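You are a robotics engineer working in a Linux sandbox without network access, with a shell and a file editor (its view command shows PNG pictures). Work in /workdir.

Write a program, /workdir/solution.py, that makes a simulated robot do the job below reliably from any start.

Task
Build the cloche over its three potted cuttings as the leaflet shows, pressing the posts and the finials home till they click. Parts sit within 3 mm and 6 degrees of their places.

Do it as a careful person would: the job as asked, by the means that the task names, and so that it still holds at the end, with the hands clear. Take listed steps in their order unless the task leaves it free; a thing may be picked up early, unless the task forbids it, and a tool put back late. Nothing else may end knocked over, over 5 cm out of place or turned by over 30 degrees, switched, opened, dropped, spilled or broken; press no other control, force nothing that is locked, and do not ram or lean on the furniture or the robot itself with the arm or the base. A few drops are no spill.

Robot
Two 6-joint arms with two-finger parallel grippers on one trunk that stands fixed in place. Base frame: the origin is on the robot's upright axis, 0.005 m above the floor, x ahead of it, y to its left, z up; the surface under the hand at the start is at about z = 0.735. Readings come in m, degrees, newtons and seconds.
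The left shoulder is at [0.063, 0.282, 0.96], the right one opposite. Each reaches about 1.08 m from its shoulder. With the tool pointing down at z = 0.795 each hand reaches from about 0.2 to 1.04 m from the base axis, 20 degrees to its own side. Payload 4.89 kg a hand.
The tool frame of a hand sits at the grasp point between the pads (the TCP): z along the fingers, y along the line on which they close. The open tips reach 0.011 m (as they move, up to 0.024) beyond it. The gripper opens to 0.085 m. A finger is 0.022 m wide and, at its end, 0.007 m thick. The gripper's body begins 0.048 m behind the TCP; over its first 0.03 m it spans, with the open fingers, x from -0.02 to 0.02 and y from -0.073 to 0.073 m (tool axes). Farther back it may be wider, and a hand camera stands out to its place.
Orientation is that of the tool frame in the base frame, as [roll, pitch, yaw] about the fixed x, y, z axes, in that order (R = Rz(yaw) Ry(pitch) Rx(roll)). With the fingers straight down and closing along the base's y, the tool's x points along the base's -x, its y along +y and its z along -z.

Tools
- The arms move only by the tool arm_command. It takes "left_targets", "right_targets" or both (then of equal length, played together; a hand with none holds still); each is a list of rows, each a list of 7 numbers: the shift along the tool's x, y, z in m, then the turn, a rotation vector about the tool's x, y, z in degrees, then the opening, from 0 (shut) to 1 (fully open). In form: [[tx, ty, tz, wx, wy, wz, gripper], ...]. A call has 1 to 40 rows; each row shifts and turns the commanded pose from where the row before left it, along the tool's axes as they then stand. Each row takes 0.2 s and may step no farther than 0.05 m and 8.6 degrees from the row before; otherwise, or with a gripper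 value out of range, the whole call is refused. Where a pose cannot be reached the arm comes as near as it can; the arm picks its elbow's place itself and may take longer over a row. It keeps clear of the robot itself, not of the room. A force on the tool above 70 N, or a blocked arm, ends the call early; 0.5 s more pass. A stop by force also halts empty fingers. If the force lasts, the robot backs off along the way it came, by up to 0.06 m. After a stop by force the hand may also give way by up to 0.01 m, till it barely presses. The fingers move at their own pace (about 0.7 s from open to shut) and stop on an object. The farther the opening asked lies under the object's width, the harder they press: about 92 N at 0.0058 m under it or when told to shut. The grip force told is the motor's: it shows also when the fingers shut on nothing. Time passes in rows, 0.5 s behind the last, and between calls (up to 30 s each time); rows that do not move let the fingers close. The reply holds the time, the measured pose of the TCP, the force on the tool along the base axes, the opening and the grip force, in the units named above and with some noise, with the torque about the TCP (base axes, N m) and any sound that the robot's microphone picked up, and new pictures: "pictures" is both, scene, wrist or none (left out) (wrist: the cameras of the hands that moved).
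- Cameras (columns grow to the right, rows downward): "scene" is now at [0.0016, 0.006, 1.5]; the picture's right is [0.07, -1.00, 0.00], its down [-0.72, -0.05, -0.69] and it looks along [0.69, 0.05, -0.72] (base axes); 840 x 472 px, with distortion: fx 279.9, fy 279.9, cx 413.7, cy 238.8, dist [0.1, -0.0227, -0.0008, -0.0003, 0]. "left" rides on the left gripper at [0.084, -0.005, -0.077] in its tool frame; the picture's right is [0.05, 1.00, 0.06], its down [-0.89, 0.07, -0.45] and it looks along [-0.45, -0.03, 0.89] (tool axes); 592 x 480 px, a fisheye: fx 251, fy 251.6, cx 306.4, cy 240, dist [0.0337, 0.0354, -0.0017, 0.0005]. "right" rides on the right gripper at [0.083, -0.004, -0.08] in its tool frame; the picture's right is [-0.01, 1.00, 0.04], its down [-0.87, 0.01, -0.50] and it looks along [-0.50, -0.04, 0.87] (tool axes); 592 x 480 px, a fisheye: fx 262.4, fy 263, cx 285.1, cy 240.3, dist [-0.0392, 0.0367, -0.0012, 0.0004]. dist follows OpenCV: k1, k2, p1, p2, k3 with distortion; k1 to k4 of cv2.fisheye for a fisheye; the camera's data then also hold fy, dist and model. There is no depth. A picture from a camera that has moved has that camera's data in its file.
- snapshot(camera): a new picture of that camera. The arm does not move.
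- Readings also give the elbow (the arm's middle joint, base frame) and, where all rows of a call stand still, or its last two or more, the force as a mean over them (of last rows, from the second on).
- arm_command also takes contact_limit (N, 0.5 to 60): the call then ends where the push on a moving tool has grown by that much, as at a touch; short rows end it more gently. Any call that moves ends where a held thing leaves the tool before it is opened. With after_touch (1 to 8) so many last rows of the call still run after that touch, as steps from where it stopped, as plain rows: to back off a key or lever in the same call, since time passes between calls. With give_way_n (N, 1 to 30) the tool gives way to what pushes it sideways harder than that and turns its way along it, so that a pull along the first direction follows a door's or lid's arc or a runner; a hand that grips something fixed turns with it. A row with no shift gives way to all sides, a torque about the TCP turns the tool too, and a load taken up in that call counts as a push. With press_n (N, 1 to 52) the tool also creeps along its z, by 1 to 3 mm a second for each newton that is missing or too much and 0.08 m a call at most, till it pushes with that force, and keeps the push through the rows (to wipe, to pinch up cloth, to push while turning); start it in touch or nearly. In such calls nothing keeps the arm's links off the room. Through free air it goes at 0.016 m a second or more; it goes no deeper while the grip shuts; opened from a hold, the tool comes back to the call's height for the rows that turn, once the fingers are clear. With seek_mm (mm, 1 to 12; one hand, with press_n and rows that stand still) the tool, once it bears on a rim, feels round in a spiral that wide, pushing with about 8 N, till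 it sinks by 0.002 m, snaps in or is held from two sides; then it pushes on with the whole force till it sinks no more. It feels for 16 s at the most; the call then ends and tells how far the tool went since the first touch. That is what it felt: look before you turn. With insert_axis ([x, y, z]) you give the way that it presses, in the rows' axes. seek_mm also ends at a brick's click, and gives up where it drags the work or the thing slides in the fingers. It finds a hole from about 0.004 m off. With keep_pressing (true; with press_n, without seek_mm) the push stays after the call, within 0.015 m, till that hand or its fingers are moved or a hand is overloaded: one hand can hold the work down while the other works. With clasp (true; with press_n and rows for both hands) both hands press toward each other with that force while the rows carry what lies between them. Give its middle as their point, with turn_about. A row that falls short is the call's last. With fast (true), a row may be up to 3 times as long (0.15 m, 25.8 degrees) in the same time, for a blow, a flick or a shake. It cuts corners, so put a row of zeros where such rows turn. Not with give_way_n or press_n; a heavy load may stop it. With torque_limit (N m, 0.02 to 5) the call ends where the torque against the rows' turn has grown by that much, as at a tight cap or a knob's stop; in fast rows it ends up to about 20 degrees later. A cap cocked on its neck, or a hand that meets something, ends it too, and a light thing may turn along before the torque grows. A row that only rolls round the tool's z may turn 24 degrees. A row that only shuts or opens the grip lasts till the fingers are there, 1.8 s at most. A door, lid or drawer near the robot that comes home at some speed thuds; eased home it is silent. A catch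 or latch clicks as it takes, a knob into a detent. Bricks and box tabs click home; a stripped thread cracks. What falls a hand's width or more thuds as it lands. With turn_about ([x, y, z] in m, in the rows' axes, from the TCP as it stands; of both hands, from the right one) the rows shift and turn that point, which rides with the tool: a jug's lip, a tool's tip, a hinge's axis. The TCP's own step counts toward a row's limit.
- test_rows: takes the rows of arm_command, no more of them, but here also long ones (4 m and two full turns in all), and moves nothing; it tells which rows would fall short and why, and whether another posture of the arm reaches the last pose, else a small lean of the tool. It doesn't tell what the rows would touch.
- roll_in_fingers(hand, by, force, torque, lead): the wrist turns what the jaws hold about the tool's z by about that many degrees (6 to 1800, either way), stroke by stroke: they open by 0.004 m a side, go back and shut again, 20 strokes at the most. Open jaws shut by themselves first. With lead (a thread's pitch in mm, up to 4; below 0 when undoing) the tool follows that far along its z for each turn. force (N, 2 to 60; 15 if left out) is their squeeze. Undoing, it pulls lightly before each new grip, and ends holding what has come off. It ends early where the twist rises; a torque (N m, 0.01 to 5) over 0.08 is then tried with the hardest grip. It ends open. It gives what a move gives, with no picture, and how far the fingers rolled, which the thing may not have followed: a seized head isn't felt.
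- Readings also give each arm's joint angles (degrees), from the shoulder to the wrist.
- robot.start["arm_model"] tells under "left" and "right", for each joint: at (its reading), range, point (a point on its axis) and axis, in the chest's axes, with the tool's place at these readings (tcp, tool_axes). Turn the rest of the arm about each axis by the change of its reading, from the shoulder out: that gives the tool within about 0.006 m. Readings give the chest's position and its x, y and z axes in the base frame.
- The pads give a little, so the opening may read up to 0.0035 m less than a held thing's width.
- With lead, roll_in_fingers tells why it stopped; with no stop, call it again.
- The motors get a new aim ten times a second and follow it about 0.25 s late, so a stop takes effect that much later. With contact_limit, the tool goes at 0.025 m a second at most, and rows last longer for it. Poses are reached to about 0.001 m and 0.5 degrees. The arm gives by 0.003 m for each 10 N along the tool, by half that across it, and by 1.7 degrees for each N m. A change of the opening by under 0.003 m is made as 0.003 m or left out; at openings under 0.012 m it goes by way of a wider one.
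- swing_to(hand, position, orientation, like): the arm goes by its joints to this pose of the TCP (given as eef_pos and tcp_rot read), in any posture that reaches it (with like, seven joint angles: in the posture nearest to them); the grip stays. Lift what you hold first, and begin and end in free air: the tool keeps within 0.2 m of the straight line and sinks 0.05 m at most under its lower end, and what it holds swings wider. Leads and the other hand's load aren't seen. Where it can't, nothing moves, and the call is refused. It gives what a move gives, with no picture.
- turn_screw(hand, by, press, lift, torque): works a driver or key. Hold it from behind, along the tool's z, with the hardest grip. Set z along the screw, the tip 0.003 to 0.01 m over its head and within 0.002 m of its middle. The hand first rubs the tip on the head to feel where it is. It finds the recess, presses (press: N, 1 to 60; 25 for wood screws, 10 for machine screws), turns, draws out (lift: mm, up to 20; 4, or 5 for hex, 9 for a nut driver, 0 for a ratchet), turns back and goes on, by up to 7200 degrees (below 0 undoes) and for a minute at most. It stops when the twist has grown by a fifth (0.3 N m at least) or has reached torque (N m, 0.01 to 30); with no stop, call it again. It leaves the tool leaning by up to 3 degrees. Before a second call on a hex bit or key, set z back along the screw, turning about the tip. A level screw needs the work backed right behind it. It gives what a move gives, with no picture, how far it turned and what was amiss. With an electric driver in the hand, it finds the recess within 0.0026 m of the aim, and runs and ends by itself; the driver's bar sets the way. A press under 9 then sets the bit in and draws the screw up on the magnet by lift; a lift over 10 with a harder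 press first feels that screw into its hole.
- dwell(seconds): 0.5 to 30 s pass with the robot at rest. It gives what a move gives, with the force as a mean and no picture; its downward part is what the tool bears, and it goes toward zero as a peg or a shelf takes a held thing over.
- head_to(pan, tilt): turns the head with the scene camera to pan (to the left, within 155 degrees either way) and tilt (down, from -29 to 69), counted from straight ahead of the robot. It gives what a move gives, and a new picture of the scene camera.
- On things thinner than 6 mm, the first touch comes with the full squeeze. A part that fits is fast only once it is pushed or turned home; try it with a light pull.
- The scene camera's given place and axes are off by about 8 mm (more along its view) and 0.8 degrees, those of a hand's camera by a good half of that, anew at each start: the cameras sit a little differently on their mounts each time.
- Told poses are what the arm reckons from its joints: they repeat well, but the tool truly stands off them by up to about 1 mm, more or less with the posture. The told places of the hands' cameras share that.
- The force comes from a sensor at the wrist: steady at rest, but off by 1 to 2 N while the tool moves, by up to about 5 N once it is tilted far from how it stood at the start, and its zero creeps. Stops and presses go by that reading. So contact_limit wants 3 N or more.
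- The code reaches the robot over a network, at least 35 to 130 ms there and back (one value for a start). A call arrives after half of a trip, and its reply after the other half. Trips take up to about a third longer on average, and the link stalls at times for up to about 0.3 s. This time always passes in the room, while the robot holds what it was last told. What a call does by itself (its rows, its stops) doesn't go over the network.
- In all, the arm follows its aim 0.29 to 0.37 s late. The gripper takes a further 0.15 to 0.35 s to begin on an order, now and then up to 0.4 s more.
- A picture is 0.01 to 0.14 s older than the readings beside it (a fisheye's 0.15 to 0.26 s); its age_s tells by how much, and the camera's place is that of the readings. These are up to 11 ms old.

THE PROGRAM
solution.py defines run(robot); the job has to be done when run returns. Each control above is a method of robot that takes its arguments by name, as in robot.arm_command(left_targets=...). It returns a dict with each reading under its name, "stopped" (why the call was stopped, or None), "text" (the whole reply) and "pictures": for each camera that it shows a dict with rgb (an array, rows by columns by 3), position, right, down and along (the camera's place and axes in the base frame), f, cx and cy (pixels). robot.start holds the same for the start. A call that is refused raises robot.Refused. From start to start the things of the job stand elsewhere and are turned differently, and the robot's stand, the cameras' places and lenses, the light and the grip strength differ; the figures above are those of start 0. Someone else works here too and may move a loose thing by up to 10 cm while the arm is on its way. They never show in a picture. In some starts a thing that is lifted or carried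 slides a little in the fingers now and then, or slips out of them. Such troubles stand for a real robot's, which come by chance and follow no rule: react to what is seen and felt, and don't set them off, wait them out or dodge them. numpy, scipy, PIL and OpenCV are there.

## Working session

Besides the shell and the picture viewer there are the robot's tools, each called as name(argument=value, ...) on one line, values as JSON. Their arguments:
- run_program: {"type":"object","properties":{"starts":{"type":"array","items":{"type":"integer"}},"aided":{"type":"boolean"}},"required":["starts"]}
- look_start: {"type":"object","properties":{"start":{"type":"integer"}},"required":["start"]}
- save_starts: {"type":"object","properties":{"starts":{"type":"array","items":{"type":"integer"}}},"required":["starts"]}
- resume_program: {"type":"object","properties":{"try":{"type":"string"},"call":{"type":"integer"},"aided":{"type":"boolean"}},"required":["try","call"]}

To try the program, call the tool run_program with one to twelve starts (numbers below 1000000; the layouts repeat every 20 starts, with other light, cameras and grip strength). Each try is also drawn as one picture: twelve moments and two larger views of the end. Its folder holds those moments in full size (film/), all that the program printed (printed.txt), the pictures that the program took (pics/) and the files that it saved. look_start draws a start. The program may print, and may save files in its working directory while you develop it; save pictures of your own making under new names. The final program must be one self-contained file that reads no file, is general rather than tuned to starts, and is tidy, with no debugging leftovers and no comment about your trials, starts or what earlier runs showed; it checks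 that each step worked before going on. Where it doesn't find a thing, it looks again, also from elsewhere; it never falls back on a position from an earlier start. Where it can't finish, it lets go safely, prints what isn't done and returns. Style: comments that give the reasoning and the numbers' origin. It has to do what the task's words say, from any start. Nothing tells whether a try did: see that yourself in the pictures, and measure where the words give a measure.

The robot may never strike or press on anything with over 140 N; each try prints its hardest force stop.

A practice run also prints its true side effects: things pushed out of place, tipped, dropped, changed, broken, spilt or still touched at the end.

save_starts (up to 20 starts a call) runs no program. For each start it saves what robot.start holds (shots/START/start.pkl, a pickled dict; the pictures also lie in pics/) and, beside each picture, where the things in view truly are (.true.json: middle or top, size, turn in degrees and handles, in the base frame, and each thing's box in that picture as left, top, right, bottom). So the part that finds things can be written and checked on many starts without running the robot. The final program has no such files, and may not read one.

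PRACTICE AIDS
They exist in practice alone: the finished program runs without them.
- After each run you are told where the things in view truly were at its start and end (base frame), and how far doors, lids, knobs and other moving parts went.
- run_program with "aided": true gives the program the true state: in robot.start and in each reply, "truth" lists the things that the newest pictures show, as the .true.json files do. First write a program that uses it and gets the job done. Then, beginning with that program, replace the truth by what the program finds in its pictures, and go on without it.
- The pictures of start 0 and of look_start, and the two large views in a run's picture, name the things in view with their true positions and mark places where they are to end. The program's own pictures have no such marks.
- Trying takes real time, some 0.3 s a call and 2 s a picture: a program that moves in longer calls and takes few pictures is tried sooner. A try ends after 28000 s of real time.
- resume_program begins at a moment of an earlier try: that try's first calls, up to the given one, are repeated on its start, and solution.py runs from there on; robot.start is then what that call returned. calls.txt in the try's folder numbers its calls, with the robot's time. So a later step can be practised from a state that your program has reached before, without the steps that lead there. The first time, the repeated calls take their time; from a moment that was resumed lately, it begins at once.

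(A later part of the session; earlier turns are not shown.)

```bash
cd /workdir && cat src/c_world.py
```

```text
# ---------------------------------------------------------------------------
# Keeping track of the parts
# ---------------------------------------------------------------------------

SEEN = 0.42     # agreement: a part in its place gives 0.45 to 0.85, the bare table 0.15 to 0.35


class World:
    """Where the parts are, as far as the cameras and the hands have told."""

    def __init__(self, robot, hands):
        self.robot, self.hands = robot, hands
        self.table = 0.74       # to within 15 mm, till the base has been measured
        self.unpack(1.0)

    def unpack(self, scale):
        """Lists the kit at this scale, with nothing found yet."""
        self.scale, self.kit = scale, make_kit(scale)
        names = ["base", "post stand", "pane stand", "frame", "roof"] + 3 * ["pot"] + 2 * ["finial"]
        self.parts = [Part(self.kit[name], NOWHERE) for name in names]
        self.base, post_stand, self.pane_stand = self.parts[:3]
        for hole, slot, pane in zip(ROW, self.slots(), np.repeat([*PANE_LENGTHS], 2)):
            in_hole = shift(*np.multiply((hole * POST_PITCH, 0, POST_FLOOR), scale * MM))
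            self.parts += [Part(self.kit["post"], in_hole, post_stand),
                           Part(self.kit[pane], inv(NOWHERE) @ slot, self.pane_stand)]

    def slots(self):
        """The poses that panes have in their stand."""
        size = self.scale * MM
        return [self.pane_stand.pose @ shift(0, slot * PANE_PITCH * size, PANE_FLOOR * size)
                for slot in ROW]

    def others(self, part=None):
        return [other for other in self.parts if other is not part and other.is_found()]

    def built(self):
        return [part for part in self.parts if part.carrier is self.base]

    def loose(self):
        return [part for part in self.others()
                if part.kind.seats and part.carrier not in (self.base, *self.hands)]

    def missing(self):
        return [part for part in self.parts if part.carrier is None and not part.is_found()]

    def load(self, hand):
        return next((part for part in self.parts if part.carrier is hand), None)

    def top_near(self, way, sweep):
        """The height of what stands near a way; at least a post's, as things may be moved."""
        corners = np.vstack([part.corners() for part in self.parts
                             if part.carrier not in self.hands])
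        near = norm(corners[:, None, :2] - way, axis=2).min(1) < sweep + 0.1
        return corners[near, 2].max(initial=self.table + 0.14)

    def mark_out(self):
        """Notes the ground that the kit takes up: that much is surely table."""
        corners = np.vstack([part.corners() for part in self.others()])[:, :2]
        self.borders, self.far_edge = ConvexHull(corners).equations, corners[:, 0].max()

    def beyond_ground(self, points):
        return (points[..., :2] @ self.borders[:, :2].T + self.borders[:, 2]).max()

    def free_places(self, part):
        """Places on the table with room all round."""
        places = plan_points(self.table + 0.01, 16).reshape(-1, 1, 3)
        return [shift(*place[0, :2], self.table) for place in places
                if self.beyond_ground(place) < -0.015 and self.is_vacant(place, part, 0.04)]

    def room(self, part, pose):
        """The gap round a part at this pose, to other things and to where the table may end."""
        points = Part(part.kind, pose).outline()
        return min(0.035 - self.beyond_ground(points),
                   *(other.clearance(points, 0) for other in self.others(part)))

    # Looking ----------------------------------------------------------------

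    def look(self, hand):
        return View(self.robot.snapshot(camera=hand.side)["pictures"][hand.side], hand)

    def is_vacant(self, points, part, margin):
        return all(other.clearance(points, margin) > 0 for other in self.others(part))

    def has_space(self, part, pose):
        """Whether the part's middle would be in no other at this pose, nor next to its like."""
        middle, stuff = [Part(part.kind, pose).middle()], part.kind.solids[0].stuff
        return all(other.clearance(middle, 6 * MM * (other.kind.solids[0].stuff == stuff)) > -2 * MM
                   for other in self.others(part))

    def is_plausible(self, part, found):
        """Whether a fit with this agreement has not merely laid the part over something else."""
        if part.name == "finial":
            return self.is_vacant(part.corners(), part, -3 * MM)
        # A bare rectangle that may lie any way gets half its edges from whatever is square.
        if part.is_fallen_pane() and (found < 0.52
                                      or not self.is_vacant(part.outline(), part, -6 * MM)):
            return False
        return not part.haunts or self.has_space(part, part.pose)

    def variants(self, part, pose, carrier):
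        """The ways in which a part may stand or lie at about this pose."""
        kind = part.kind
        if part.name == "post" and pose[2, 2] > 0.7:    # the stand's holes are round
            return [pose @ turn(z=yaw) for yaw in (0, -30, 30)]
        if part.name == "post":
            return [pose, pose @ kind.tumbled(x=180)]
        if part.name == "short pane" and carrier is None:       # it is nearly square
            return [pose, pose @ kind.tumbled(y=90)]
        if part.name == "finial" and pose[2, 3] < self.table + 0.02:
            place = shift(*Part(kind, pose).middle()[:2], self.table)
            return ([place, place @ kind.tumbled(x=180)]
                    + [place @ turn(z=yaw) @ kind.lying for yaw in range(0, 360, 30)])
        return [pose]

    def askew(self, part, place):
        """How a fallen part may rest at this place: also on something, wholly or with one end."""
        level, slopes = [place], []
        if part.name == "pot":      # it shows by its leaves, 20 mm from its middle
            level += [place @ turn(z=yaw) @ shift(-0.02) @ part.kind.lying
                      for yaw in range(0, 360, 30)]
        elif part.name in COVERS:
            slopes = [(10 * a, 7 * b) for a, b in SIDES]
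        elif place[2, 2] < 0.7:
            slopes = [(0, -12), (0, 12)]
        # The base and the stands are all about 23 mm high.
        return (level + [shift(z=0.023) @ pose for pose in level]
                + [shift(z=0.013) @ place @ part.kind.tumbled(*slope) for slope in slopes])

    def leeway(self, part, span, views):
        """How far a fit may move a part. A single view tells neither a height nor a tilt."""
        is_round = len(part.kind.turns) > 4 and abs(part.pose[2, 2]) > 0.7
        lean = 8 * (part.is_astray() and len(views) > 1 and part.carrier is not self.base)
        free = lean * (part.carrier is None)        # in a stand it can only lean
        return span, span, free, lean, free, 0 if is_round else 16

    def best_fit(self, part, places, views, span):
        """Fits a part near each (pose, carrier) and leaves it at the best; tells if it was seen."""
        contents = [other for other in self.parts if other.carrier is part is not self.base]

        def state():
            return [(piece, piece.local, piece.carrier) for piece in [part] + contents]

        def restore(saved):
            for piece, local, carrier in saved:
                piece.local, piece.carrier = local, carrier

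        best, start = SEEN, state()
        winner = start
        for place, carrier in places:
            near = sorted(views, key=lambda view: distance(view.tool, place))[:4]
            for pose in self.variants(part, place, carrier):
                restore(start)
                part.put(pose, carrier)
                fit(part, near, self.others(), self.leeway(part, span, near))
                for piece in contents:
                    self.locate(piece, near)
                if part is self.pane_stand:
                    self.fit_slots(contents, near)
                found = agreement(part, near, self.others())
                if found > best and self.is_plausible(part, found):
                    best, winner = found, state()
        restore(winner)
        return best > SEEN

    def fit_slots(self, panes, views):
        """Fits the stand alone, under these panes; they may lean, and so mislead about it."""
        poses = [pane.pose for pane in panes]
        fit(self.pane_stand, views, [part for part in self.others() if part not in panes],
            (11, 11, 0, 0, 0, 3))
        for pane, pose in zip(panes, poses):
            pane.put(pose, self.pane_stand)

    def locate(self, part, views):
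        """Corrects a part's pose by these views; tells whether it is still there."""
        # In mm. What lies may have rolled, and a pane's top leans by up to 9 mm in the stand.
        span = 14 if not part.is_upright() else 11 if part.name in PANE_LENGTHS else 7
        return self.best_fit(part, [(part.pose, part.carrier)], views, span)

    def guesses(self, part, plan):
        """Where a missing part may be, as groups of (pose, carrier); the likeliest group first."""
        if part.name in PANE_LENGTHS:
            yield part.haunts + [(slot @ shift(x), self.pane_stand) for slot in self.slots()
                                 for x in (0, -0.016, 0.016, -0.032, 0.032)]
            yield [(pose, None) for pose in plan.fallen_panes(part, self.others())]
            return
        groups = [self.askew(part, place) if part.is_astray() else [place]
                  for place in plan.candidates(part, landmarks(part, self.parts))
                  if self.has_space(part, place)]
        if part is self.base:
            groups += [[place @ turn(z=180)] for place, in groups]
        if part.name == "post":     # it may lean in a hole
            groups += [[shift(z=0.007) @ pose @ turn(z=way) @ turn(x=16) for way in range(0, 360, 45)]
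                       for pose, _ in part.haunts if pose[2, 2] > 0.7]
        # A small outline fits any clutter, so for small parts the clearest colour goes first.
        for group in groups if groups and part.name in ("pot", "finial") else [sum(groups, [])]:
            yield part.haunts + [(pose, None) for pose in group]

    def seek(self, part, plan):
        """Looks for a missing part where it was lost, and wherever the plan shows signs of it."""
        for group in self.guesses(part, plan):
            places = [place for place in group if self.has_space(part, place[0])]
            if self.best_fit(part, places, plan.views, 9):
                self.locate(part, plan.views)
                break

    def take_stock(self, views):
        """Checks all that stands on the table, and seeks what is not surely where it was."""
        for part in self.others():
            if part.carrier is None and (part.name == "finial" or not self.locate(part, views)):
                part.put(NOWHERE)
        plan = Plan(views, self.table, self.scale)
        for part in self.missing():
            self.seek(part, plan)
        for part in self.loose():       # a falling part may have knocked another in its stand
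            if part.carrier is not None and not self.locate(part, views):
                part.haunts = [(part.pose, part.carrier)]
                self.seek(part, plan)

    def measure(self, views, overview):
        """Takes the cameras' mounts, the table's height and the kit's scale from the base.

        Tells whether that worked, which it does only if this is the base and it lay still.
        """
        scale, pose = calibrate(self.base, views, overview, self.hands), self.base.pose
        self.unpack(scale)
        self.base.put(pose)
        if np.percentile([agreement(self.base, [view], [self.base]) for view in views], 20) > SEEN:
            self.table = pose[2, 3]
            return True
        for hand in self.hands:
            hand.mount = np.zeros(6)
        self.unpack(1.0)
        return False

    def note_grip(self, part, hand):
        """Corrects a part's pose in the hand, so that the camera's errors cancel at its seat."""
        is_wide = len(part.kind.feet) > 1
        fit(part, [self.look(hand)], self.others(),
            (2 * is_wide, 1.5, 0, 0.7, 0, 1.5 * is_wide), hand.pose)

    def note_slide(self, part, view):
        """Sees whether the held part has slid down; one view tells that only where it is plain."""
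        pose = part.pose
        level = shift(*view.tool[:3, 3]) @ turn(z=bearing(view.tool[:3, 1]) - 90)
        as_taken = fit(part, [view], self.others(), (1, 1, 1.5, 0, 1, 0), level)
        part.put(shift(z=-13 * MM) @ pose, part.carrier)
        as_slid = fit(part, [view], self.others(), (1, 1, 11, 0, 1, 0), level)
        if as_slid > max(SEEN, as_taken + 0.09):
            pose = shift(z=(part.pose - pose)[2, 3]) @ pose
        part.put(pose, part.carrier)

    def shows_seated(self, part, views):
        """Whether these views show a part on the base within the 3 mm that the job allows."""
        self.locate(self.base, views)
        seat = part.local
        found = fit(part, views, self.others(), (2.5, 2.5, 2.5, 0, 0, 0))
        part.local = seat
        return found > SEEN
```

```bash
cd /workdir && sed -n 1,340p src/d_job.py
```

```text
# ---------------------------------------------------------------------------
# The job
# ---------------------------------------------------------------------------

STEPS = ("pot", "post", "short pane", "long pane", "frame", "roof", "finial")   # the leaflet's
MOVABLE = ("pot", "roof", "finial")     # what may be stood elsewhere for a better grip
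HEADROOM = 0.04         # under whatever travels over the table; a load may slide by 20 mm
HOVER = 0.03            # over the mouth of a seat
LOOK_HEIGHT = 0.065     # over a grip: the part is then in full view ahead of the fingertips
SWAY = 0.006            # how far a pane in the stand leans out of a finger's way
SIDE_PUSH = 2.5         # N; more than friction gives under a light touch
MAX_PRESS = 58          # N; a push fit takes up to 49 N, and the arm stops at 70 N
EASY_STRETCH = 0.78     # shoulder to wrist, with some reach to spare
AWKWARD = 13            # cost; standing a finial up comes to 9.5 at its best
PARK_X, PARK_Y = 0.28, 0.55     # where the idle hand waits, on its own side
PATIENCE = 9            # tries for one part; a fallen one may take four where all goes well


def excess(value, allowed):
    return max(0.0, value - allowed)


class Builder:
    def __init__(self, robot):
        self.hands = [Hand(robot, "left"), Hand(robot, "right")]
        self.world = World(robot, self.hands)
        self.may_slide = True       # the base is moved once at most, and only if need be
        self.failures = []          # (hand, pose) of the grips that did not work

    # Planning ---------------------------------------------------------------

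    def cost(self, hand, pose, part, rise, opening=None):
        """How awkward it is to handle a part at this pose and so much above; inf if impossible."""
        world, (stretch, bend, roll) = self.world, hand.posture(shift(z=rise) @ pose)
        if stretch > MAX_STRETCH or abs(roll) > MAX_ROLL or abs(bend) > 60:
            return np.inf
        centres, radii = hand.spheres(pose, part.kind.opening if opening is None else opening)
        heights = centres[:, 2] - radii - world.table       # the fingertips may come close
        gap = min(0.03, heights[(radii > 0.009) | (heights < -MM)].min(),
                  *(other.clearance(centres, radii) + SWAY * (other.carrier is world.pane_stand)
                    for other in world.others(part) if distance(other.pose, pose) < 0.55))
        # The other hand is parked; its open fingers and the room kept round them take 0.12 m.
        if gap < 0 or (radii - hand.sign * centres[:, 1]).max() > PARK_Y - 0.12:
            return np.inf
        failed = sum(other is hand and distance(tried, pose) < 0.02
                     and turn_between(tried, pose) < 40 for other, tried in self.failures)
        # The leaflet and the plants behind the kit and the fence beside the table are not
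        # modelled, so the hand had better stay between the kit and the robot.
        astray = (excess((centres[:, 0] + radii).max(), world.far_edge - 0.03)
                  + excess((abs(centres[:, 1]) + radii).max(), 0.7)
                  + excess(-hand.sign * pose[1, 3], 0.2))
        return (0.02 / (gap + 0.002) + (excess(stretch, 0.76) + excess(0.3, stretch)) / 0.02
                + excess(abs(roll), 90) / 100 + abs(bend) / 60 + astray / 0.03
                + angle_between(pose[:3, 2], -UP) / 12 + 2 * failed ** 2)

    def stretch(self, hand, part):
        return min(hand.posture(shift(z=part.kind.lift) @ part.pose @ grip)[0]
                   for grip in part.kind.grips)

    def plan(self, part, goals, grips=None):
        """The best (cost, hand, grip, goal) to take a part to one of these poses."""
        kind = part.kind
        picks = [(self.cost(hand, part.pose @ grip, part, kind.lift)
                  + turn_between(grip, kind.squared(grip)) / 4, hand, grip)
                 for hand in self.hands for grip in grips or part.grips()]
        best, known = (np.inf, None, None, None), {}
        for first, hand, grip in sorted(picks, key=lambda pick: pick[0]):
            if first >= best[0]:
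                break
            for goal in goals:
                pose = goal @ kind.squared(grip)
                key = hand.side, tuple(pose.round(4).flat)
                if key not in known:
                    rise = kind.lift if part.is_fallen_pane() else kind.depth + 0.01
                    known[key] = self.cost(hand, pose, part, rise)
                if first + known[key] < best[0]:
                    best = first + known[key], hand, grip, goal
        return best

    def free_seats(self, kind):
        """The seats on the base that are still empty, in all their ways round."""
        taken = [part.local for part in self.world.built() if part.kind is kind]
        return [seat @ way for seat in kind.seats for way in kind.turns
                if all(distance(seat, other) > 0.01 for other in taken)]

    def goals(self, part):
        return [self.world.base.pose @ seat for seat in self.free_seats(part.kind)]

    def plan_seat(self, part):
        return self.plan(part, self.goals(part))

    # Moving about -----------------------------------------------------------

    def go(self, hand, *corners, **options):
        """A move through free air."""
        stopped = hand.move(*corners, rest=1, **options)
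        if not hand.is_at(hand.aim):
            hand.aim = hand.pose
        if stopped:
            raise Setback(f"the {hand.side} arm was stopped: {stopped}")

    def fly(self, hand, goal):
        """Goes up, over everything on the way, and down to this pose."""
        load = self.world.load(hand)
        hang, sweep = 0.03, 0.11
        if load is not None:
            corners = apply(load.local, load.kind.corners)
            hang = max(hang, *((-corners @ pose[2, :3]).max() for pose in (hand.aim, goal)))
            sweep = max(sweep, norm(corners, axis=1).max() + 0.02)
        sweep += 0.3 * max(norm(pose[:2, 2]) for pose in (hand.aim, goal))      # a leaning wrist
        way = np.linspace(hand.aim[:2, 3], goal[:2, 3], 20)
        height = self.world.top_near(way, sweep) + hang + HEADROOM
        corners = [shift(z=0.01) @ hand.aim]
        if norm(way[0] - way[-1]) > 0.015 or turn_between(hand.aim, goal) > 10:
            ends = [hand.drawn_in(shift(z=excess(height, pose[2, 3])) @ pose)
                    for pose in (corners[0], goal)]
            corners = ends if norm((ends[0] - corners[0])[:2, 3]) < MM else corners + ends
        self.go(hand, *[corner for corner in corners if distance(corner, goal) > 3 * MM], goal)

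    def park(self, hand):
        """Takes a hand back to its own side, out of the other's way."""
        home = shift(PARK_X, hand.sign * PARK_Y, self.world.table + 0.34) @ tool_axes()
        if distance(hand.aim, home) > 0.02:
            self.fly(hand, home)

    def travel(self, hand, goal):
        for other in self.hands:
            if other is not hand:
                self.park(other)
        self.fly(hand, goal)

    # Looking ----------------------------------------------------------------

    def view_from(self, hand, pose):
        hand.opening = FULL_OPENING
        self.travel(hand, hand.drawn_in(pose, EASY_STRETCH))
        return self.world.look(hand)

    def overview(self, attempt):
        """Pictures of the whole table from above; each attempt looks from other places."""
        ahead, out, yaw = [(0, 0, 0), (0.1, 0.13, 25), (-0.1, 0.07, -25)][attempt % 3]
        return [self.view_from(hand, shift(x + ahead, (y + out) * hand.sign, self.world.table + 0.3)
                               @ tool_axes(yaw * hand.sign))
                for hand in self.hands
                for x, y in ((0.58, 0.36), (0.84, 0.34), (0.8, 0.06), (0.58, 0.06))]

    def views_over(self, hand, place):
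        """Two close pictures of a place, with the camera on either side of it."""
        above = shift(*place + 0.11 * UP) @ tool_axes(bearing(place - hand.shoulder))
        return [self.view_from(hand, above @ turn(z=yaw)) for yaw in (-80, 80)]

    def views_of_base(self):
        """Pictures of the base from all round, with the camera a quarter of a metre off."""
        middle, views = self.world.base.middle(), []
        for hand in self.hands[::-1]:
            for yaw, lean, tilt in ((0, 25, 0), (-100, 0, 0), (-50, 10, 20), (50, 10, -20),
                                    (100, 0, 0), (155, 0, 0)):
                axes = (tool_axes(bearing(middle - hand.shoulder) + yaw * hand.sign, lean)
                        @ turn(x=tilt * hand.sign))
                views.append(self.view_from(hand, shift(*middle) @ axes
                                            @ shift(-0.01 if lean else -0.07, 0, -0.195)))
        return views

    def check(self, part, views):
        if not self.world.locate(part, views):
            raise Setback(f"the {part.name} is not where it was")

    def survey(self):
        """Measures the base, and by it the cameras; then finds the rest of the kit."""
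        world = self.world
        for attempt in range(3):
            views = self.overview(attempt)
            poses = Plan(views, world.table, 1.0).candidates(world.base, [world.base])
            for pose in poses[:1 + attempt]:
                world.base.put(pose)
                if world.measure(self.views_of_base(), views):
                    world.take_stock(views)
                    for again in (1, 2):
                        if world.missing():
                            world.take_stock(self.overview(attempt + again))
                    return world.mark_out()
        raise GiveUp("the base is not to be found")

    # Taking and setting parts -----------------------------------------------

    def pick(self, part, planner):
        """Takes a part as planner(part) says; returns the hand and the part's goal."""
        kind, world, failures = part.kind, self.world, self.failures
        for _ in range(3):
            _, hand, grip, goal = planner(part)
            if hand is None:
                raise Setback(f"no hand can take the {part.name} to its place")
            # In a single view, the edges of a pot's leaves may pass for those of its rim.
            is_tricky = part.is_astray() or part.name == "pot"
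            views = self.views_over(hand, part.middle() + 0.06 * UP) if is_tricky else []
            hand.opening, planned = max(kind.opening, 0.06), part.pose
            self.travel(hand, hand.drawn_in(shift(*LOOK_HEIGHT * part.way_off(grip))
                                            @ planned @ grip))
            self.failures = failures + [(hand, planned @ grip)]     # until it has worked
            self.check(part, views + [world.look(hand)])
            # The plan holds if, in one of its ways round, the part is turned much as expected.
            changes = [turn_between(planned, part.pose @ way) for way in kind.turns]
            if min(changes) < 15:
                part.local = part.local @ kind.turns[np.argmin(changes)]
                break
        else:
            raise Setback(f"it is unclear how the {part.name} lies")
        target, way_out = part.pose @ grip, part.way_off(grip)
        hand.opening = kind.opening
        self.go(hand, hand.drawn_in(shift(*0.05 * way_out) @ target), step=5 * MM)
        hand.move(target, step=4 * MM, contact_limit=5)
        if distance(hand.pose, target) > 3 * MM:
            raise Setback(f"the fingers met something on their way to the {part.name}")
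        hand.set_opening(kind.shut)
        raised = shift(z=0.08 * part.is_fallen_pane())
        if part.is_fallen_pane():       # it can turn between the pads only as it is raised
            target = hand.drawn_in(raised @ target)
            self.go(hand, target, step=5 * MM)
        if not hand.grips(kind.width):
            width = hand.width
            hand.move(inv(raised) @ hand.aim, step=4 * MM, contact_limit=TOUCH)
            hand.set_opening(max(kind.opening, width + 0.01))
            raise Setback(f"the fingers shut to {width / MM:.1f} mm on the {part.name}")
        self.failures = failures
        # The pads centre the part and square it to themselves; the rest stays as it was.
        miss = inv(hand.pose) @ target
        miss = shift(miss[0, 3], 0, miss[2, 3]) @ turn(y=turn_vector(miss)[1])
        stand = part.carrier
        part.put(hand.pose @ miss @ inv(kind.squared(grip)), hand)
        world.note_grip(part, hand)
        if stand is not None and stand.name == "pane stand":
            self.slide_stand(hand, part, stand)
        part.haunts, part.is_laid_handy = [(inv(raised) @ part.pose, stand)], False
        self.go(hand, shift(*kind.lift * way_out) @ hand.aim, step=10 * MM)
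        return hand, goal

    def lower(self, hand, part, goal, depth):
        """Lowers the held part by feel into a seat of this depth; tells whether it got there.

        A push from the side means that it has found the opening, and the tool yields.
        Without one it stands on a rim, and the tool circles, wider each time.
        """
        def height():
            return part.pose[2, 3] - goal[2, 3]

        hand.tare()
        radii = [3.0 * MM, 2.4 * MM, 1.8 * MM, 1.3 * MM, 0.8 * MM]
        for attempt in range(12):
            before = height()
            # Slowly at the seat's mouth and near its bottom, faster in between.
            if not (hand.sink(8 * MM, 1.5 * MM) or hand.sink(excess(height(), 4 * MM), 5 * MM, 6)):
                hand.sink(15 * MM, 1.5 * MM)
            dbg('touch', part.name, height() / MM)
            if not hand.grips(part.kind.width):
                raise Setback(f"the {part.name} has slipped out of the fingers")
            if height() > 3 * MM and attempt % 4 == 0:
                self.world.note_slide(part, self.world.look(hand))
            # A slide in the fingers that is too small to see makes a part seem to stop short.
            is_in = height() < min(0.6 * depth, 0.025) and before - height() < 3 * MM
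            if height() < 3 * MM or is_in and attempt >= 2:
                return True
            level, middle, touched = hand.aim, part.pose[:3, 3], height()
            bearing_down = shift(z=-2 * MM) @ level
            hand.move(bearing_down, rest=2)
            before = height()
            dbg('  bear', before / MM, hand.push(), hand.twist(middle))
            if touched - before < 1.3 * MM and norm(hand.push()[:2]) < SIDE_PUSH:
                if not radii:
                    break
                radius = radii.pop()
                circles = [shift(radius * np.cos(a), radius * np.sin(a))
                           @ swivel(middle, 0.4 * radius / MM * np.sin(1.5 * a)) @ bearing_down
                           for a in np.arange(1, 17) * np.pi / 4]
                hand.play(circles + circles[-1:] * 2)
                dbg('  wiggle', radius / MM, height() / MM, hand.push(), hand.twist(middle))
                if before - height() < 0.8 * MM and norm(hand.push()[:2]) < 2 * SIDE_PUSH:
                    hand.move(shift(z=MM) @ level)
                    continue
            push, twist = hand.push()[:2], hand.twist(middle)
            aside = push * GIVE_ACROSS + unit(push) * 0.5 * MM * (norm(push) > 1.5)
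            yaw = np.clip(3 * twist, -0.5, 0.5) * (abs(twist) > 0.12)
            hand.move(shift(*aside, 2 * MM) @ swivel(middle, yaw) @ hand.aim)
        hand.relax()
        return False

    def press(self, hand):
        """Pushes down harder and harder till the part clicks; tells whether it did."""
        def clicked():
            return any(word in sound for sound in hand.sounds for word in ("snap", "click"))

        start = hand.pose
        for _ in range(14):
            push = hand.push()
            dbg('  push', push, (hand.pose - start)[:3, 3] / MM, hand.sounds)
            # A click is 1.3 mm deep; a tool that sinks twice as far is sliding along the part.
            if clicked() or push[2] > MAX_PRESS - 2 or (start - hand.pose)[2, 3] > 2.5 * MM:
                break
            # The arm does not give evenly; that shows as a push or a drift to the side.
            aside = push[:2] * GIVE_ACROSS + (start - hand.pose)[:2, 3]
            more = min(12, MAX_PRESS - push[2]) * GIVE_ALONG
            if hand.move(shift(*aside, -more) @ hand.aim, rest=2):
                break
        hand.relax()
        return clicked()

    def press_on_top(self, hand, part, goal):
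        """Where the grip is too weak to press by, the shut fingers' ends press on the part's top.

        Tells whether it clicked. The hand ends up holding the part as before.
        """
        kind, held = part.kind, shift(z=(goal - part.pose)[2, 3]) @ hand.aim
        top = apply(held @ part.local, UP * (kind.height + 8 * MM))
        # Leaning by over 20 degrees, the fingers' ends would slide off.
        lean, axis = angle_between(held[:3, 2], -UP), unit(np.cross(UP, held[:3, 2]))
        steeper = turn(*excess(lean, 20) * axis) @ held
        above = make_pose(top, steeper[:3, :3]) @ shift(z=-tip_reach(0))
        hand.set_opening(kind.opening)
        self.go(hand, above, step=10 * MM)
        hand.set_opening(0)
        hand.tare()
        has_clicked = hand.sink(11 * MM, 1.5 * MM) and self.press(hand)
        self.go(hand, above)
        hand.set_opening(kind.opening)
        hand.move(held, step=4 * MM, contact_limit=TOUCH)
        hand.set_opening(kind.shut)
        dbg('TOP', has_clicked, hand.width / MM)
        return has_clicked

    def set_in(self, hand, part, holder, seat):
        """Puts the held part home in a seat of the base or a stand; tells whether that worked."""
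        kind, world = part.kind, self.world
        depth = kind.depth if holder is world.base else kind.lift

        def tool_at(height):
            return hand.drawn_in(shift(z=depth + height) @ holder.pose @ seat @ inv(part.local),
                                 MAX_STRETCH + 3 * MM)

        self.travel(hand, tool_at(HOVER))
```

```bash
cd /workdir && sed -n 340,660p src/d_job.py
```

```text
        self.travel(hand, tool_at(HOVER))
        view = world.look(hand)
        world.note_slide(part, view)
        if part.name not in COVERS:
            self.check(holder, [view])
        self.go(hand, shift(z=excess(hand.aim[2, 3], tool_at(HOVER)[2, 3])) @ tool_at(HOVER))
        if hand.move(tool_at(3 * MM), step=4 * MM, contact_limit=TOUCH):
            self.go(hand, shift(z=4 * MM) @ hand.aim)
        else:
            hand.settle(tool_at(3 * MM), apply(part.local, kind.feet), kind.play)
        hand.sounds.clear()
        goal = holder.pose @ seat
        part.haunts[1:] = [(goal, None if kind.clicks else holder)]
        return (self.lower(hand, part, goal, depth)
                and (not kind.clicks or self.press(hand) or self.press_on_top(hand, part, goal)))

    def let_go(self, hand, part, pose, carrier=None):
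        hand.set_opening(part.kind.opening)
        part.put(pose, carrier)
        self.go(hand, hand.drawn_in(shift(z=LOOK_HEIGHT) @ hand.aim), step=20 * MM)

    def bring_down(self, hand, part, pose):
        """Takes the held part down to the table or into its stand; tells whether it got there."""
        above = shift(z=part.kind.lift) @ pose @ inv(part.local)
        self.travel(hand, hand.drawn_in(shift(z=HOVER) @ above))
        hand.move(above, step=4 * MM, contact_limit=TOUCH)
        is_down = self.lower(hand, part, pose, part.kind.lift)
        hand.relax()
        return is_down

    # Bringing things within reach -------------------------------------------

    def base_way(self):
        """The poses of the shortest clear slide that brings the base's seats within easy reach."""
        world, base = self.world, self.world.base
        if not self.may_slide:
            return [base.pose]
        needs = {(part.kind, tuple(hand for hand in self.hands if self.stretch(hand, part) < 0.79)
                  if part.name != "finial" else ()) for part in world.loose()}

        def strain(pose):
            return max((min(hand.posture(shift(z=kind.depth) @ pose @ seat @ kind.grips[0])[0]
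                            for hand in able or self.hands)
                        for kind, able in needs for seat in kind.seats), default=0)

        def way(x, y, yaw):
            return [shift(t * x, t * y) @ base.pose @ turn(z=t * yaw) for t in np.linspace(0, 1, 6)]

        def gaps(poses):
            """To each other thing, and to where the table may end. Finials can be moved aside."""
            rim = np.vstack([apply(pose, base.kind.edges[:, 0] * [1, 1, 0.4]) for pose in poses])
            return np.array([part.clearance(rim, 0) for part in world.others(base)
                             if part.carrier is None and part.name != "finial"]
                            + [0.035 - world.beyond_ground(rim)])

        best, allowed = [base.pose], np.minimum(gaps([base.pose]), 0.025) - 3 * MM
        least = 10 * excess(strain(base.pose), EASY_STRETCH) - 0.05
        slides = np.mgrid[-0.2:0.001:0.01, -0.14:0.141:0.02, -24:25:12].reshape(3, -1).T
        for length, slide in sorted(zip(norm(slides * [1, 1, 0.003], axis=1), slides.tolist())):
            if length < least:
                poses = way(*slide)
                price = length + 10 * excess(strain(poses[-1]), EASY_STRETCH)
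                if price < least and np.all(gaps(poses) >= allowed):
                    best, least = poses, price
        return best

    def slide_base(self, hand):
        """Draws the base nearer by the post that the hand has just clicked into it."""
        base, way = self.world.base, self.base_way()
        if len(way) > 1 and not self.crowding(way, 0.04):
            goal = way[-1] @ inv(base.pose) @ hand.aim
            dbg('OFFSET', (way[-1] - base.pose)[:2, 3] * 1e3, turn_vector(way[-1] @ inv(base.pose)))
            if abs(hand.posture(goal)[2]) < MAX_ROLL and hand.posture(goal)[0] < MAX_STRETCH:
                self.go(hand, *[pose @ inv(base.pose) @ hand.aim for pose in way[1:]], step=6 * MM)
                hand.relax()
                base.put(way[-1])
                self.may_slide = False

    def slide_stand(self, hand, pane, stand):
        """Draws the stand nearer by the pane just gripped, if another in it is out of reach.

        Where the pane leant in its slot, the pads have dragged the stand under it. That is
        undone, so that the stand stays within the 5 cm that a thing may be out of its place.
        """
        start, pitch = hand.aim, PANE_PITCH * self.world.scale * MM
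        dragged = ((inv(stand.pose) @ pane.pose)[1, 3] % pitch - pitch / 2) * stand.pose[:2, 1]
        worst = max((self.stretch(hand, part) for part in self.world.loose()
                     if part.carrier is stand), default=0)
        nearer = min(worst - 0.792, 0.04) if worst > MAX_STRETCH - 3 * MM else 0
        way = nearer * unit(hand.shoulder[:2] - start[:2, 3]) - dragged
        dbg('dragged', dragged / MM)
        if norm(way) > 4 * MM:
            hand.move(hand.drawn_in(shift(*way) @ start), step=3 * MM, contact_limit=12)
            hand.relax()
            dbg('STAND', way / MM, (hand.pose - start)[:2, 3] / MM, hand.force)
            stand.put(shift(*dragged + (hand.pose - start)[:2, 3]) @ stand.pose)

    def crowding(self, poses, room):
        """The finials that would have less room than this beside the base at any of these poses."""
        bases = [Part(self.world.base.kind, pose) for pose in poses]
        return [part for part in self.world.loose() if part.name == "finial"
                and any(base.clearance(part.middle()[None], room) < 0 for base in bases)]

    def handy_places(self, part, way):
        """The free places from which a part gets to its seat best.

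        They lie well off the base's way, and well inside the table's edges in case it falls.
        """
        grip = part.kind.grips[0]
        onward = [min(50, *(self.cost(hand, way[-1] @ seat @ grip, part, HOVER)
                            for seat in self.free_seats(part.kind))) for hand in self.hands]

        def price(place):
            return (min(self.cost(hand, place @ grip, part, HOVER) + more
                        for hand, more in zip(self.hands, onward))
                    + excess(0.26, min(distance(place, pose) for pose in way)) / 0.01
                    + excess(part.kind.height / 2, self.world.room(part, place)) / 0.002
                    + excess(self.world.beyond_ground(place[:3, 3]), -0.1) / 0.02)

        places = sorted(self.world.free_places(part), key=price)[:6]
        return [place @ turn(z=yaw) for place in places for yaw in range(0, 360, 30)
                if price(place) < price(places[0]) + 3]

    def move_over(self, part, places, grips=None):
        hand, goal = self.pick(part, lambda _: self.plan(part, places, grips))
        if not self.bring_down(hand, part, goal):
            raise Setback(f"the {part.name} cannot be set down")
        self.let_go(hand, part, goal)

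    def lay_handy(self, part, way):
        """Puts a part where a hand has room to lean over it; tells whether that could be done."""
        def price(pose):
            return min(self.cost(hand, pose @ grip, part, LOOK_HEIGHT)
                       for hand in self.hands for grip in part.kind.lying_grips([45])[1:])

        grips, attitude = part.shifting_grips(), shift() if part.is_upright() else part.kind.lying
        places = [place @ attitude for place in self.handy_places(part, way)
                  if self.world.room(part, place @ attitude) > 0.015]
        if not part.is_upright():
            places = sorted(places, key=price)[:8]
        is_possible = self.plan(part, places, grips)[0] < np.inf
        if is_possible:
            self.move_over(part, places, grips)
        part.is_laid_handy = True
        return is_possible

    def way_out(self, part):
        """The short, clear slide by which a part gains most in room and in reach."""
        def worth(way):
            gaps = [self.world.room(part, shift(*t * way) @ part.pose) for t in np.arange(5) / 4]
            above = shift(*part.middle() + way + HOVER * UP) @ tool_axes()
            strain = excess(min(hand.posture(above)[0] for hand in self.hands), EASY_STRETCH)
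            return gaps[-1] - 3 * strain if min(gaps) > min(gaps[0], 0.02) - 3 * MM else -np.inf

        return max((length * turn(z=yaw)[:3, 0] for length in (0, 0.01, 0.02, 0.04, 0.06)
                    for yaw in range(0, 360, 15)), key=worth)

    def draw_out(self, part):
        """Draws a part that no hand can take out of its tight spot, or to within reach."""
        kind, way, tips = part.kind, self.way_out(part), shift(z=tip_reach(0))
        if part.name == "roof":     # the open fingers go astride its handle, leaning sideways
            opening, ends = kind.opening, [part.pose @ grip @ tips @ turn(x=tilt)
                                           for grip in kind.grips for tilt in (-20, 20)]
        else:                       # the shut fingertips bear on it
            top = shift(*part.middle() + kind.width / 2 * UP)
            opening, ends = 0, [top @ tool_axes(yaw, lean)
                                for yaw in range(0, 360, 15) for lean in (0, 20, 40)]
        touches = [(hand, end @ inv(tips)) for hand in self.hands for end in ends]
        costs = [max(self.cost(hand, shift(*t * way) @ pose, part, HOVER, opening) for t in (0, 1))
                 for hand, pose in touches]
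        would_crush = part.name == "pot" and part.is_upright()
        if min(costs) == np.inf or not way.any() or would_crush:
            raise Setback(f"no hand can get at the {part.name}")
        hand, pose = touches[np.argmin(costs)]
        hand.opening = opening
        self.travel(hand, shift(z=HOVER) @ pose)
        if hand.sink(HOVER + 3 * MM, 2 * MM):
            hand.move(shift(z=-8 * GIVE_ALONG) @ hand.aim)      # 8 N, ten times a post's weight
        dbg('DRAW', way / MM, hand.force, (hand.pose - pose)[:3, 3] / MM, angle_between(pose[:3, 2], -UP))
        hand.move(shift(*way) @ hand.aim, step=4 * MM, contact_limit=15)
        dbg('DRAWN', hand.force, (hand.pose - pose)[:3, 3] / MM)
        part.put(shift(*(hand.pose - pose)[:2, 3]) @ part.pose)
        self.go(hand, shift(z=HOVER) @ hand.aim, hand.drawn_in(shift(z=LOOK_HEIGHT) @ hand.aim))
        self.check(part, [self.world.look(hand)])

    def rack(self, pane):
        """Stands a fallen pane in a free slot, on whichever edge suits the grip."""
        world, stand, upended = self.world, self.world.pane_stand, pane.kind.tumbled(x=180)
        slots = [slot @ way @ end for slot in world.slots() if world.has_space(pane, slot)
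                 for way in pane.kind.turns for end in (shift(), upended)]
        hand, goal = self.pick(pane, lambda _: self.plan(pane, slots))
        if goal[2, 2] < 0:
            pane.local, goal = pane.local @ upended, goal @ upended
        slot = inv(stand.pose) @ goal
        if not any(self.set_in(hand, pane, stand, slot) for _ in range(2)):
            raise Setback(f"the {pane.name} does not go into its stand")
        self.let_go(hand, pane, stand.pose @ slot, stand)

    def retrieve(self, part):
        """Deals with a part that lies or is hard to take; if need be, it is moved first.

        A post or a pot goes straight into its seat. A pane is stood in its stand and a finial
        on the table, since only a grip from above can put them home.
        """
        if part.name in PANE_LENGTHS:
            return self.rack(part)
        way, is_finial = [self.world.base.pose], part.name == "finial"
        goals = self.handy_places(part, way) if is_finial else self.goals(part)
        cost = self.plan(part, goals)[0]
        dbg('stand cost', part.name, cost)
        if cost > AWKWARD and not part.is_laid_handy and self.lay_handy(part, way):
            return
        if cost == np.inf:
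            part.is_laid_handy = False
            self.draw_out(part)
        elif is_finial:
            self.move_over(part, goals)
        else:
            self.install(part)

    # The steps --------------------------------------------------------------

    def install(self, part):
        world, base = self.world, self.world.base
        _, hand, _, goal = self.plan_seat(part)
        if part.name in COVERS and hand is not None:
            # It will hide its seat from the camera, so the hand looks at that first.
            self.check(base, self.views_over(hand, goal[:3, 3]))
        hand, goal = self.pick(part, self.plan_seat)
        seat = inv(base.pose) @ goal
        attempts = 1 if part.name in COVERS else 2
        if not any(self.set_in(hand, part, base, seat) for _ in range(attempts)):
            raise Setback(f"the {part.name} does not go home")
        if part.name == "post":
            self.slide_base(hand)
        self.let_go(hand, part, base.pose @ seat, base)
        top = np.r_[part.pose[:2, 3], max(other.corners()[:, 2].max() for other in world.built())]
        if not (world.shows_seated(part, [world.look(hand)])
                or world.shows_seated(part, self.views_over(hand, top))):
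            part.haunts = [(part.pose, base)]
            part.put(NOWHERE)
            raise Setback(f"the {part.name} does not show in its seat")

    def put_back(self):
        """Frees the hands after a setback: what they still hold goes back where it came from."""
        for hand in self.hands:
            part = self.world.load(hand)
            hand.aim = hand.pose
            hand.play([hand.aim] * 3)
            if part is not None and hand.grips(part.kind.width):
                self.bring_down(hand, part, part.haunts[0][0])
                self.let_go(hand, part, *part.haunts[0])
            elif part is not None:
                self.let_go(hand, part, NOWHERE)

    def advance(self, name):
        """Does the next thing that this step of the leaflet needs."""
        parts = [part for part in self.world.loose() if part.name == name]
        if not parts or not self.world.base.is_found():
            raise Setback(f"the {'base' if parts else name} is not to be seen")
        costs = {part: self.plan_seat(part)[0] for part in parts if part.is_upright()}
        ready = [part for part in costs if costs[part] < np.inf or name not in MOVABLE]
        # A fallen part goes first if it can be taken, since the next may come to stand in the way.
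        fallen = [part for part in parts if part.is_astray() and part not in ready
                  and self.plan(part, [part.pose], part.shifting_grips())[0] < np.inf]
        way = self.base_way() if name == "post" else []
        # Once the posts stand, the open gripper needs 75 mm beside them.
        crowded = [finial for finial in self.crowding(way, 0.075) if not finial.is_laid_handy]
        if crowded:
            self.lay_handy(crowded[0], way)
        elif ready and not fallen:
            self.install(min(ready, key=costs.get))
        else:
            self.retrieve((fallen or parts)[0])

    def add(self, name):
        """Builds one more part in, and maps the table anew after each setback."""
        done, setbacks, trouble = len(self.world.built()), 0, None
        for _ in range(PATIENCE):
            try:
                if trouble is not None:
                    self.put_back()
                    self.world.take_stock(self.overview(setbacks - 1))
                    trouble = None
                if len(self.world.built()) == done:     # else it has slipped into its seat
                    self.advance(name)
            except Setback as setback:
                print(f"Setback: {setback}.")
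                setbacks, trouble = setbacks + 1, setback
            if trouble is None and len(self.world.built()) > done:
                return
        raise GiveUp(trouble or f"the {name} does not get to its seat")

    def build(self):
        self.survey()
        for name in STEPS:
            while self.free_seats(self.world.kit[name]):
                self.add(name)

    def finish(self):
        """Leaves the hands empty and clear of the work, and tells what is not done."""
        try:
            self.put_back()
            for hand in self.hands:
                self.park(hand)
        except (Setback, self.world.robot.Refused) as reason:
            print(f"The hands could not be cleared: {reason}.")
        left = [part.name for part in self.world.parts
                if part.kind.seats and part.carrier is not self.world.base]
        print("Not built in: " + ", ".join(sorted(left, key=STEPS.index)) + "." if left
              else "The cloche is built.")


def run(robot):
    builder = Builder(robot)
    try:
        builder.build()
    except (GiveUp, Setback, robot.Refused) as reason:
        print(f"Giving up: {reason}.")
    builder.finish()
```

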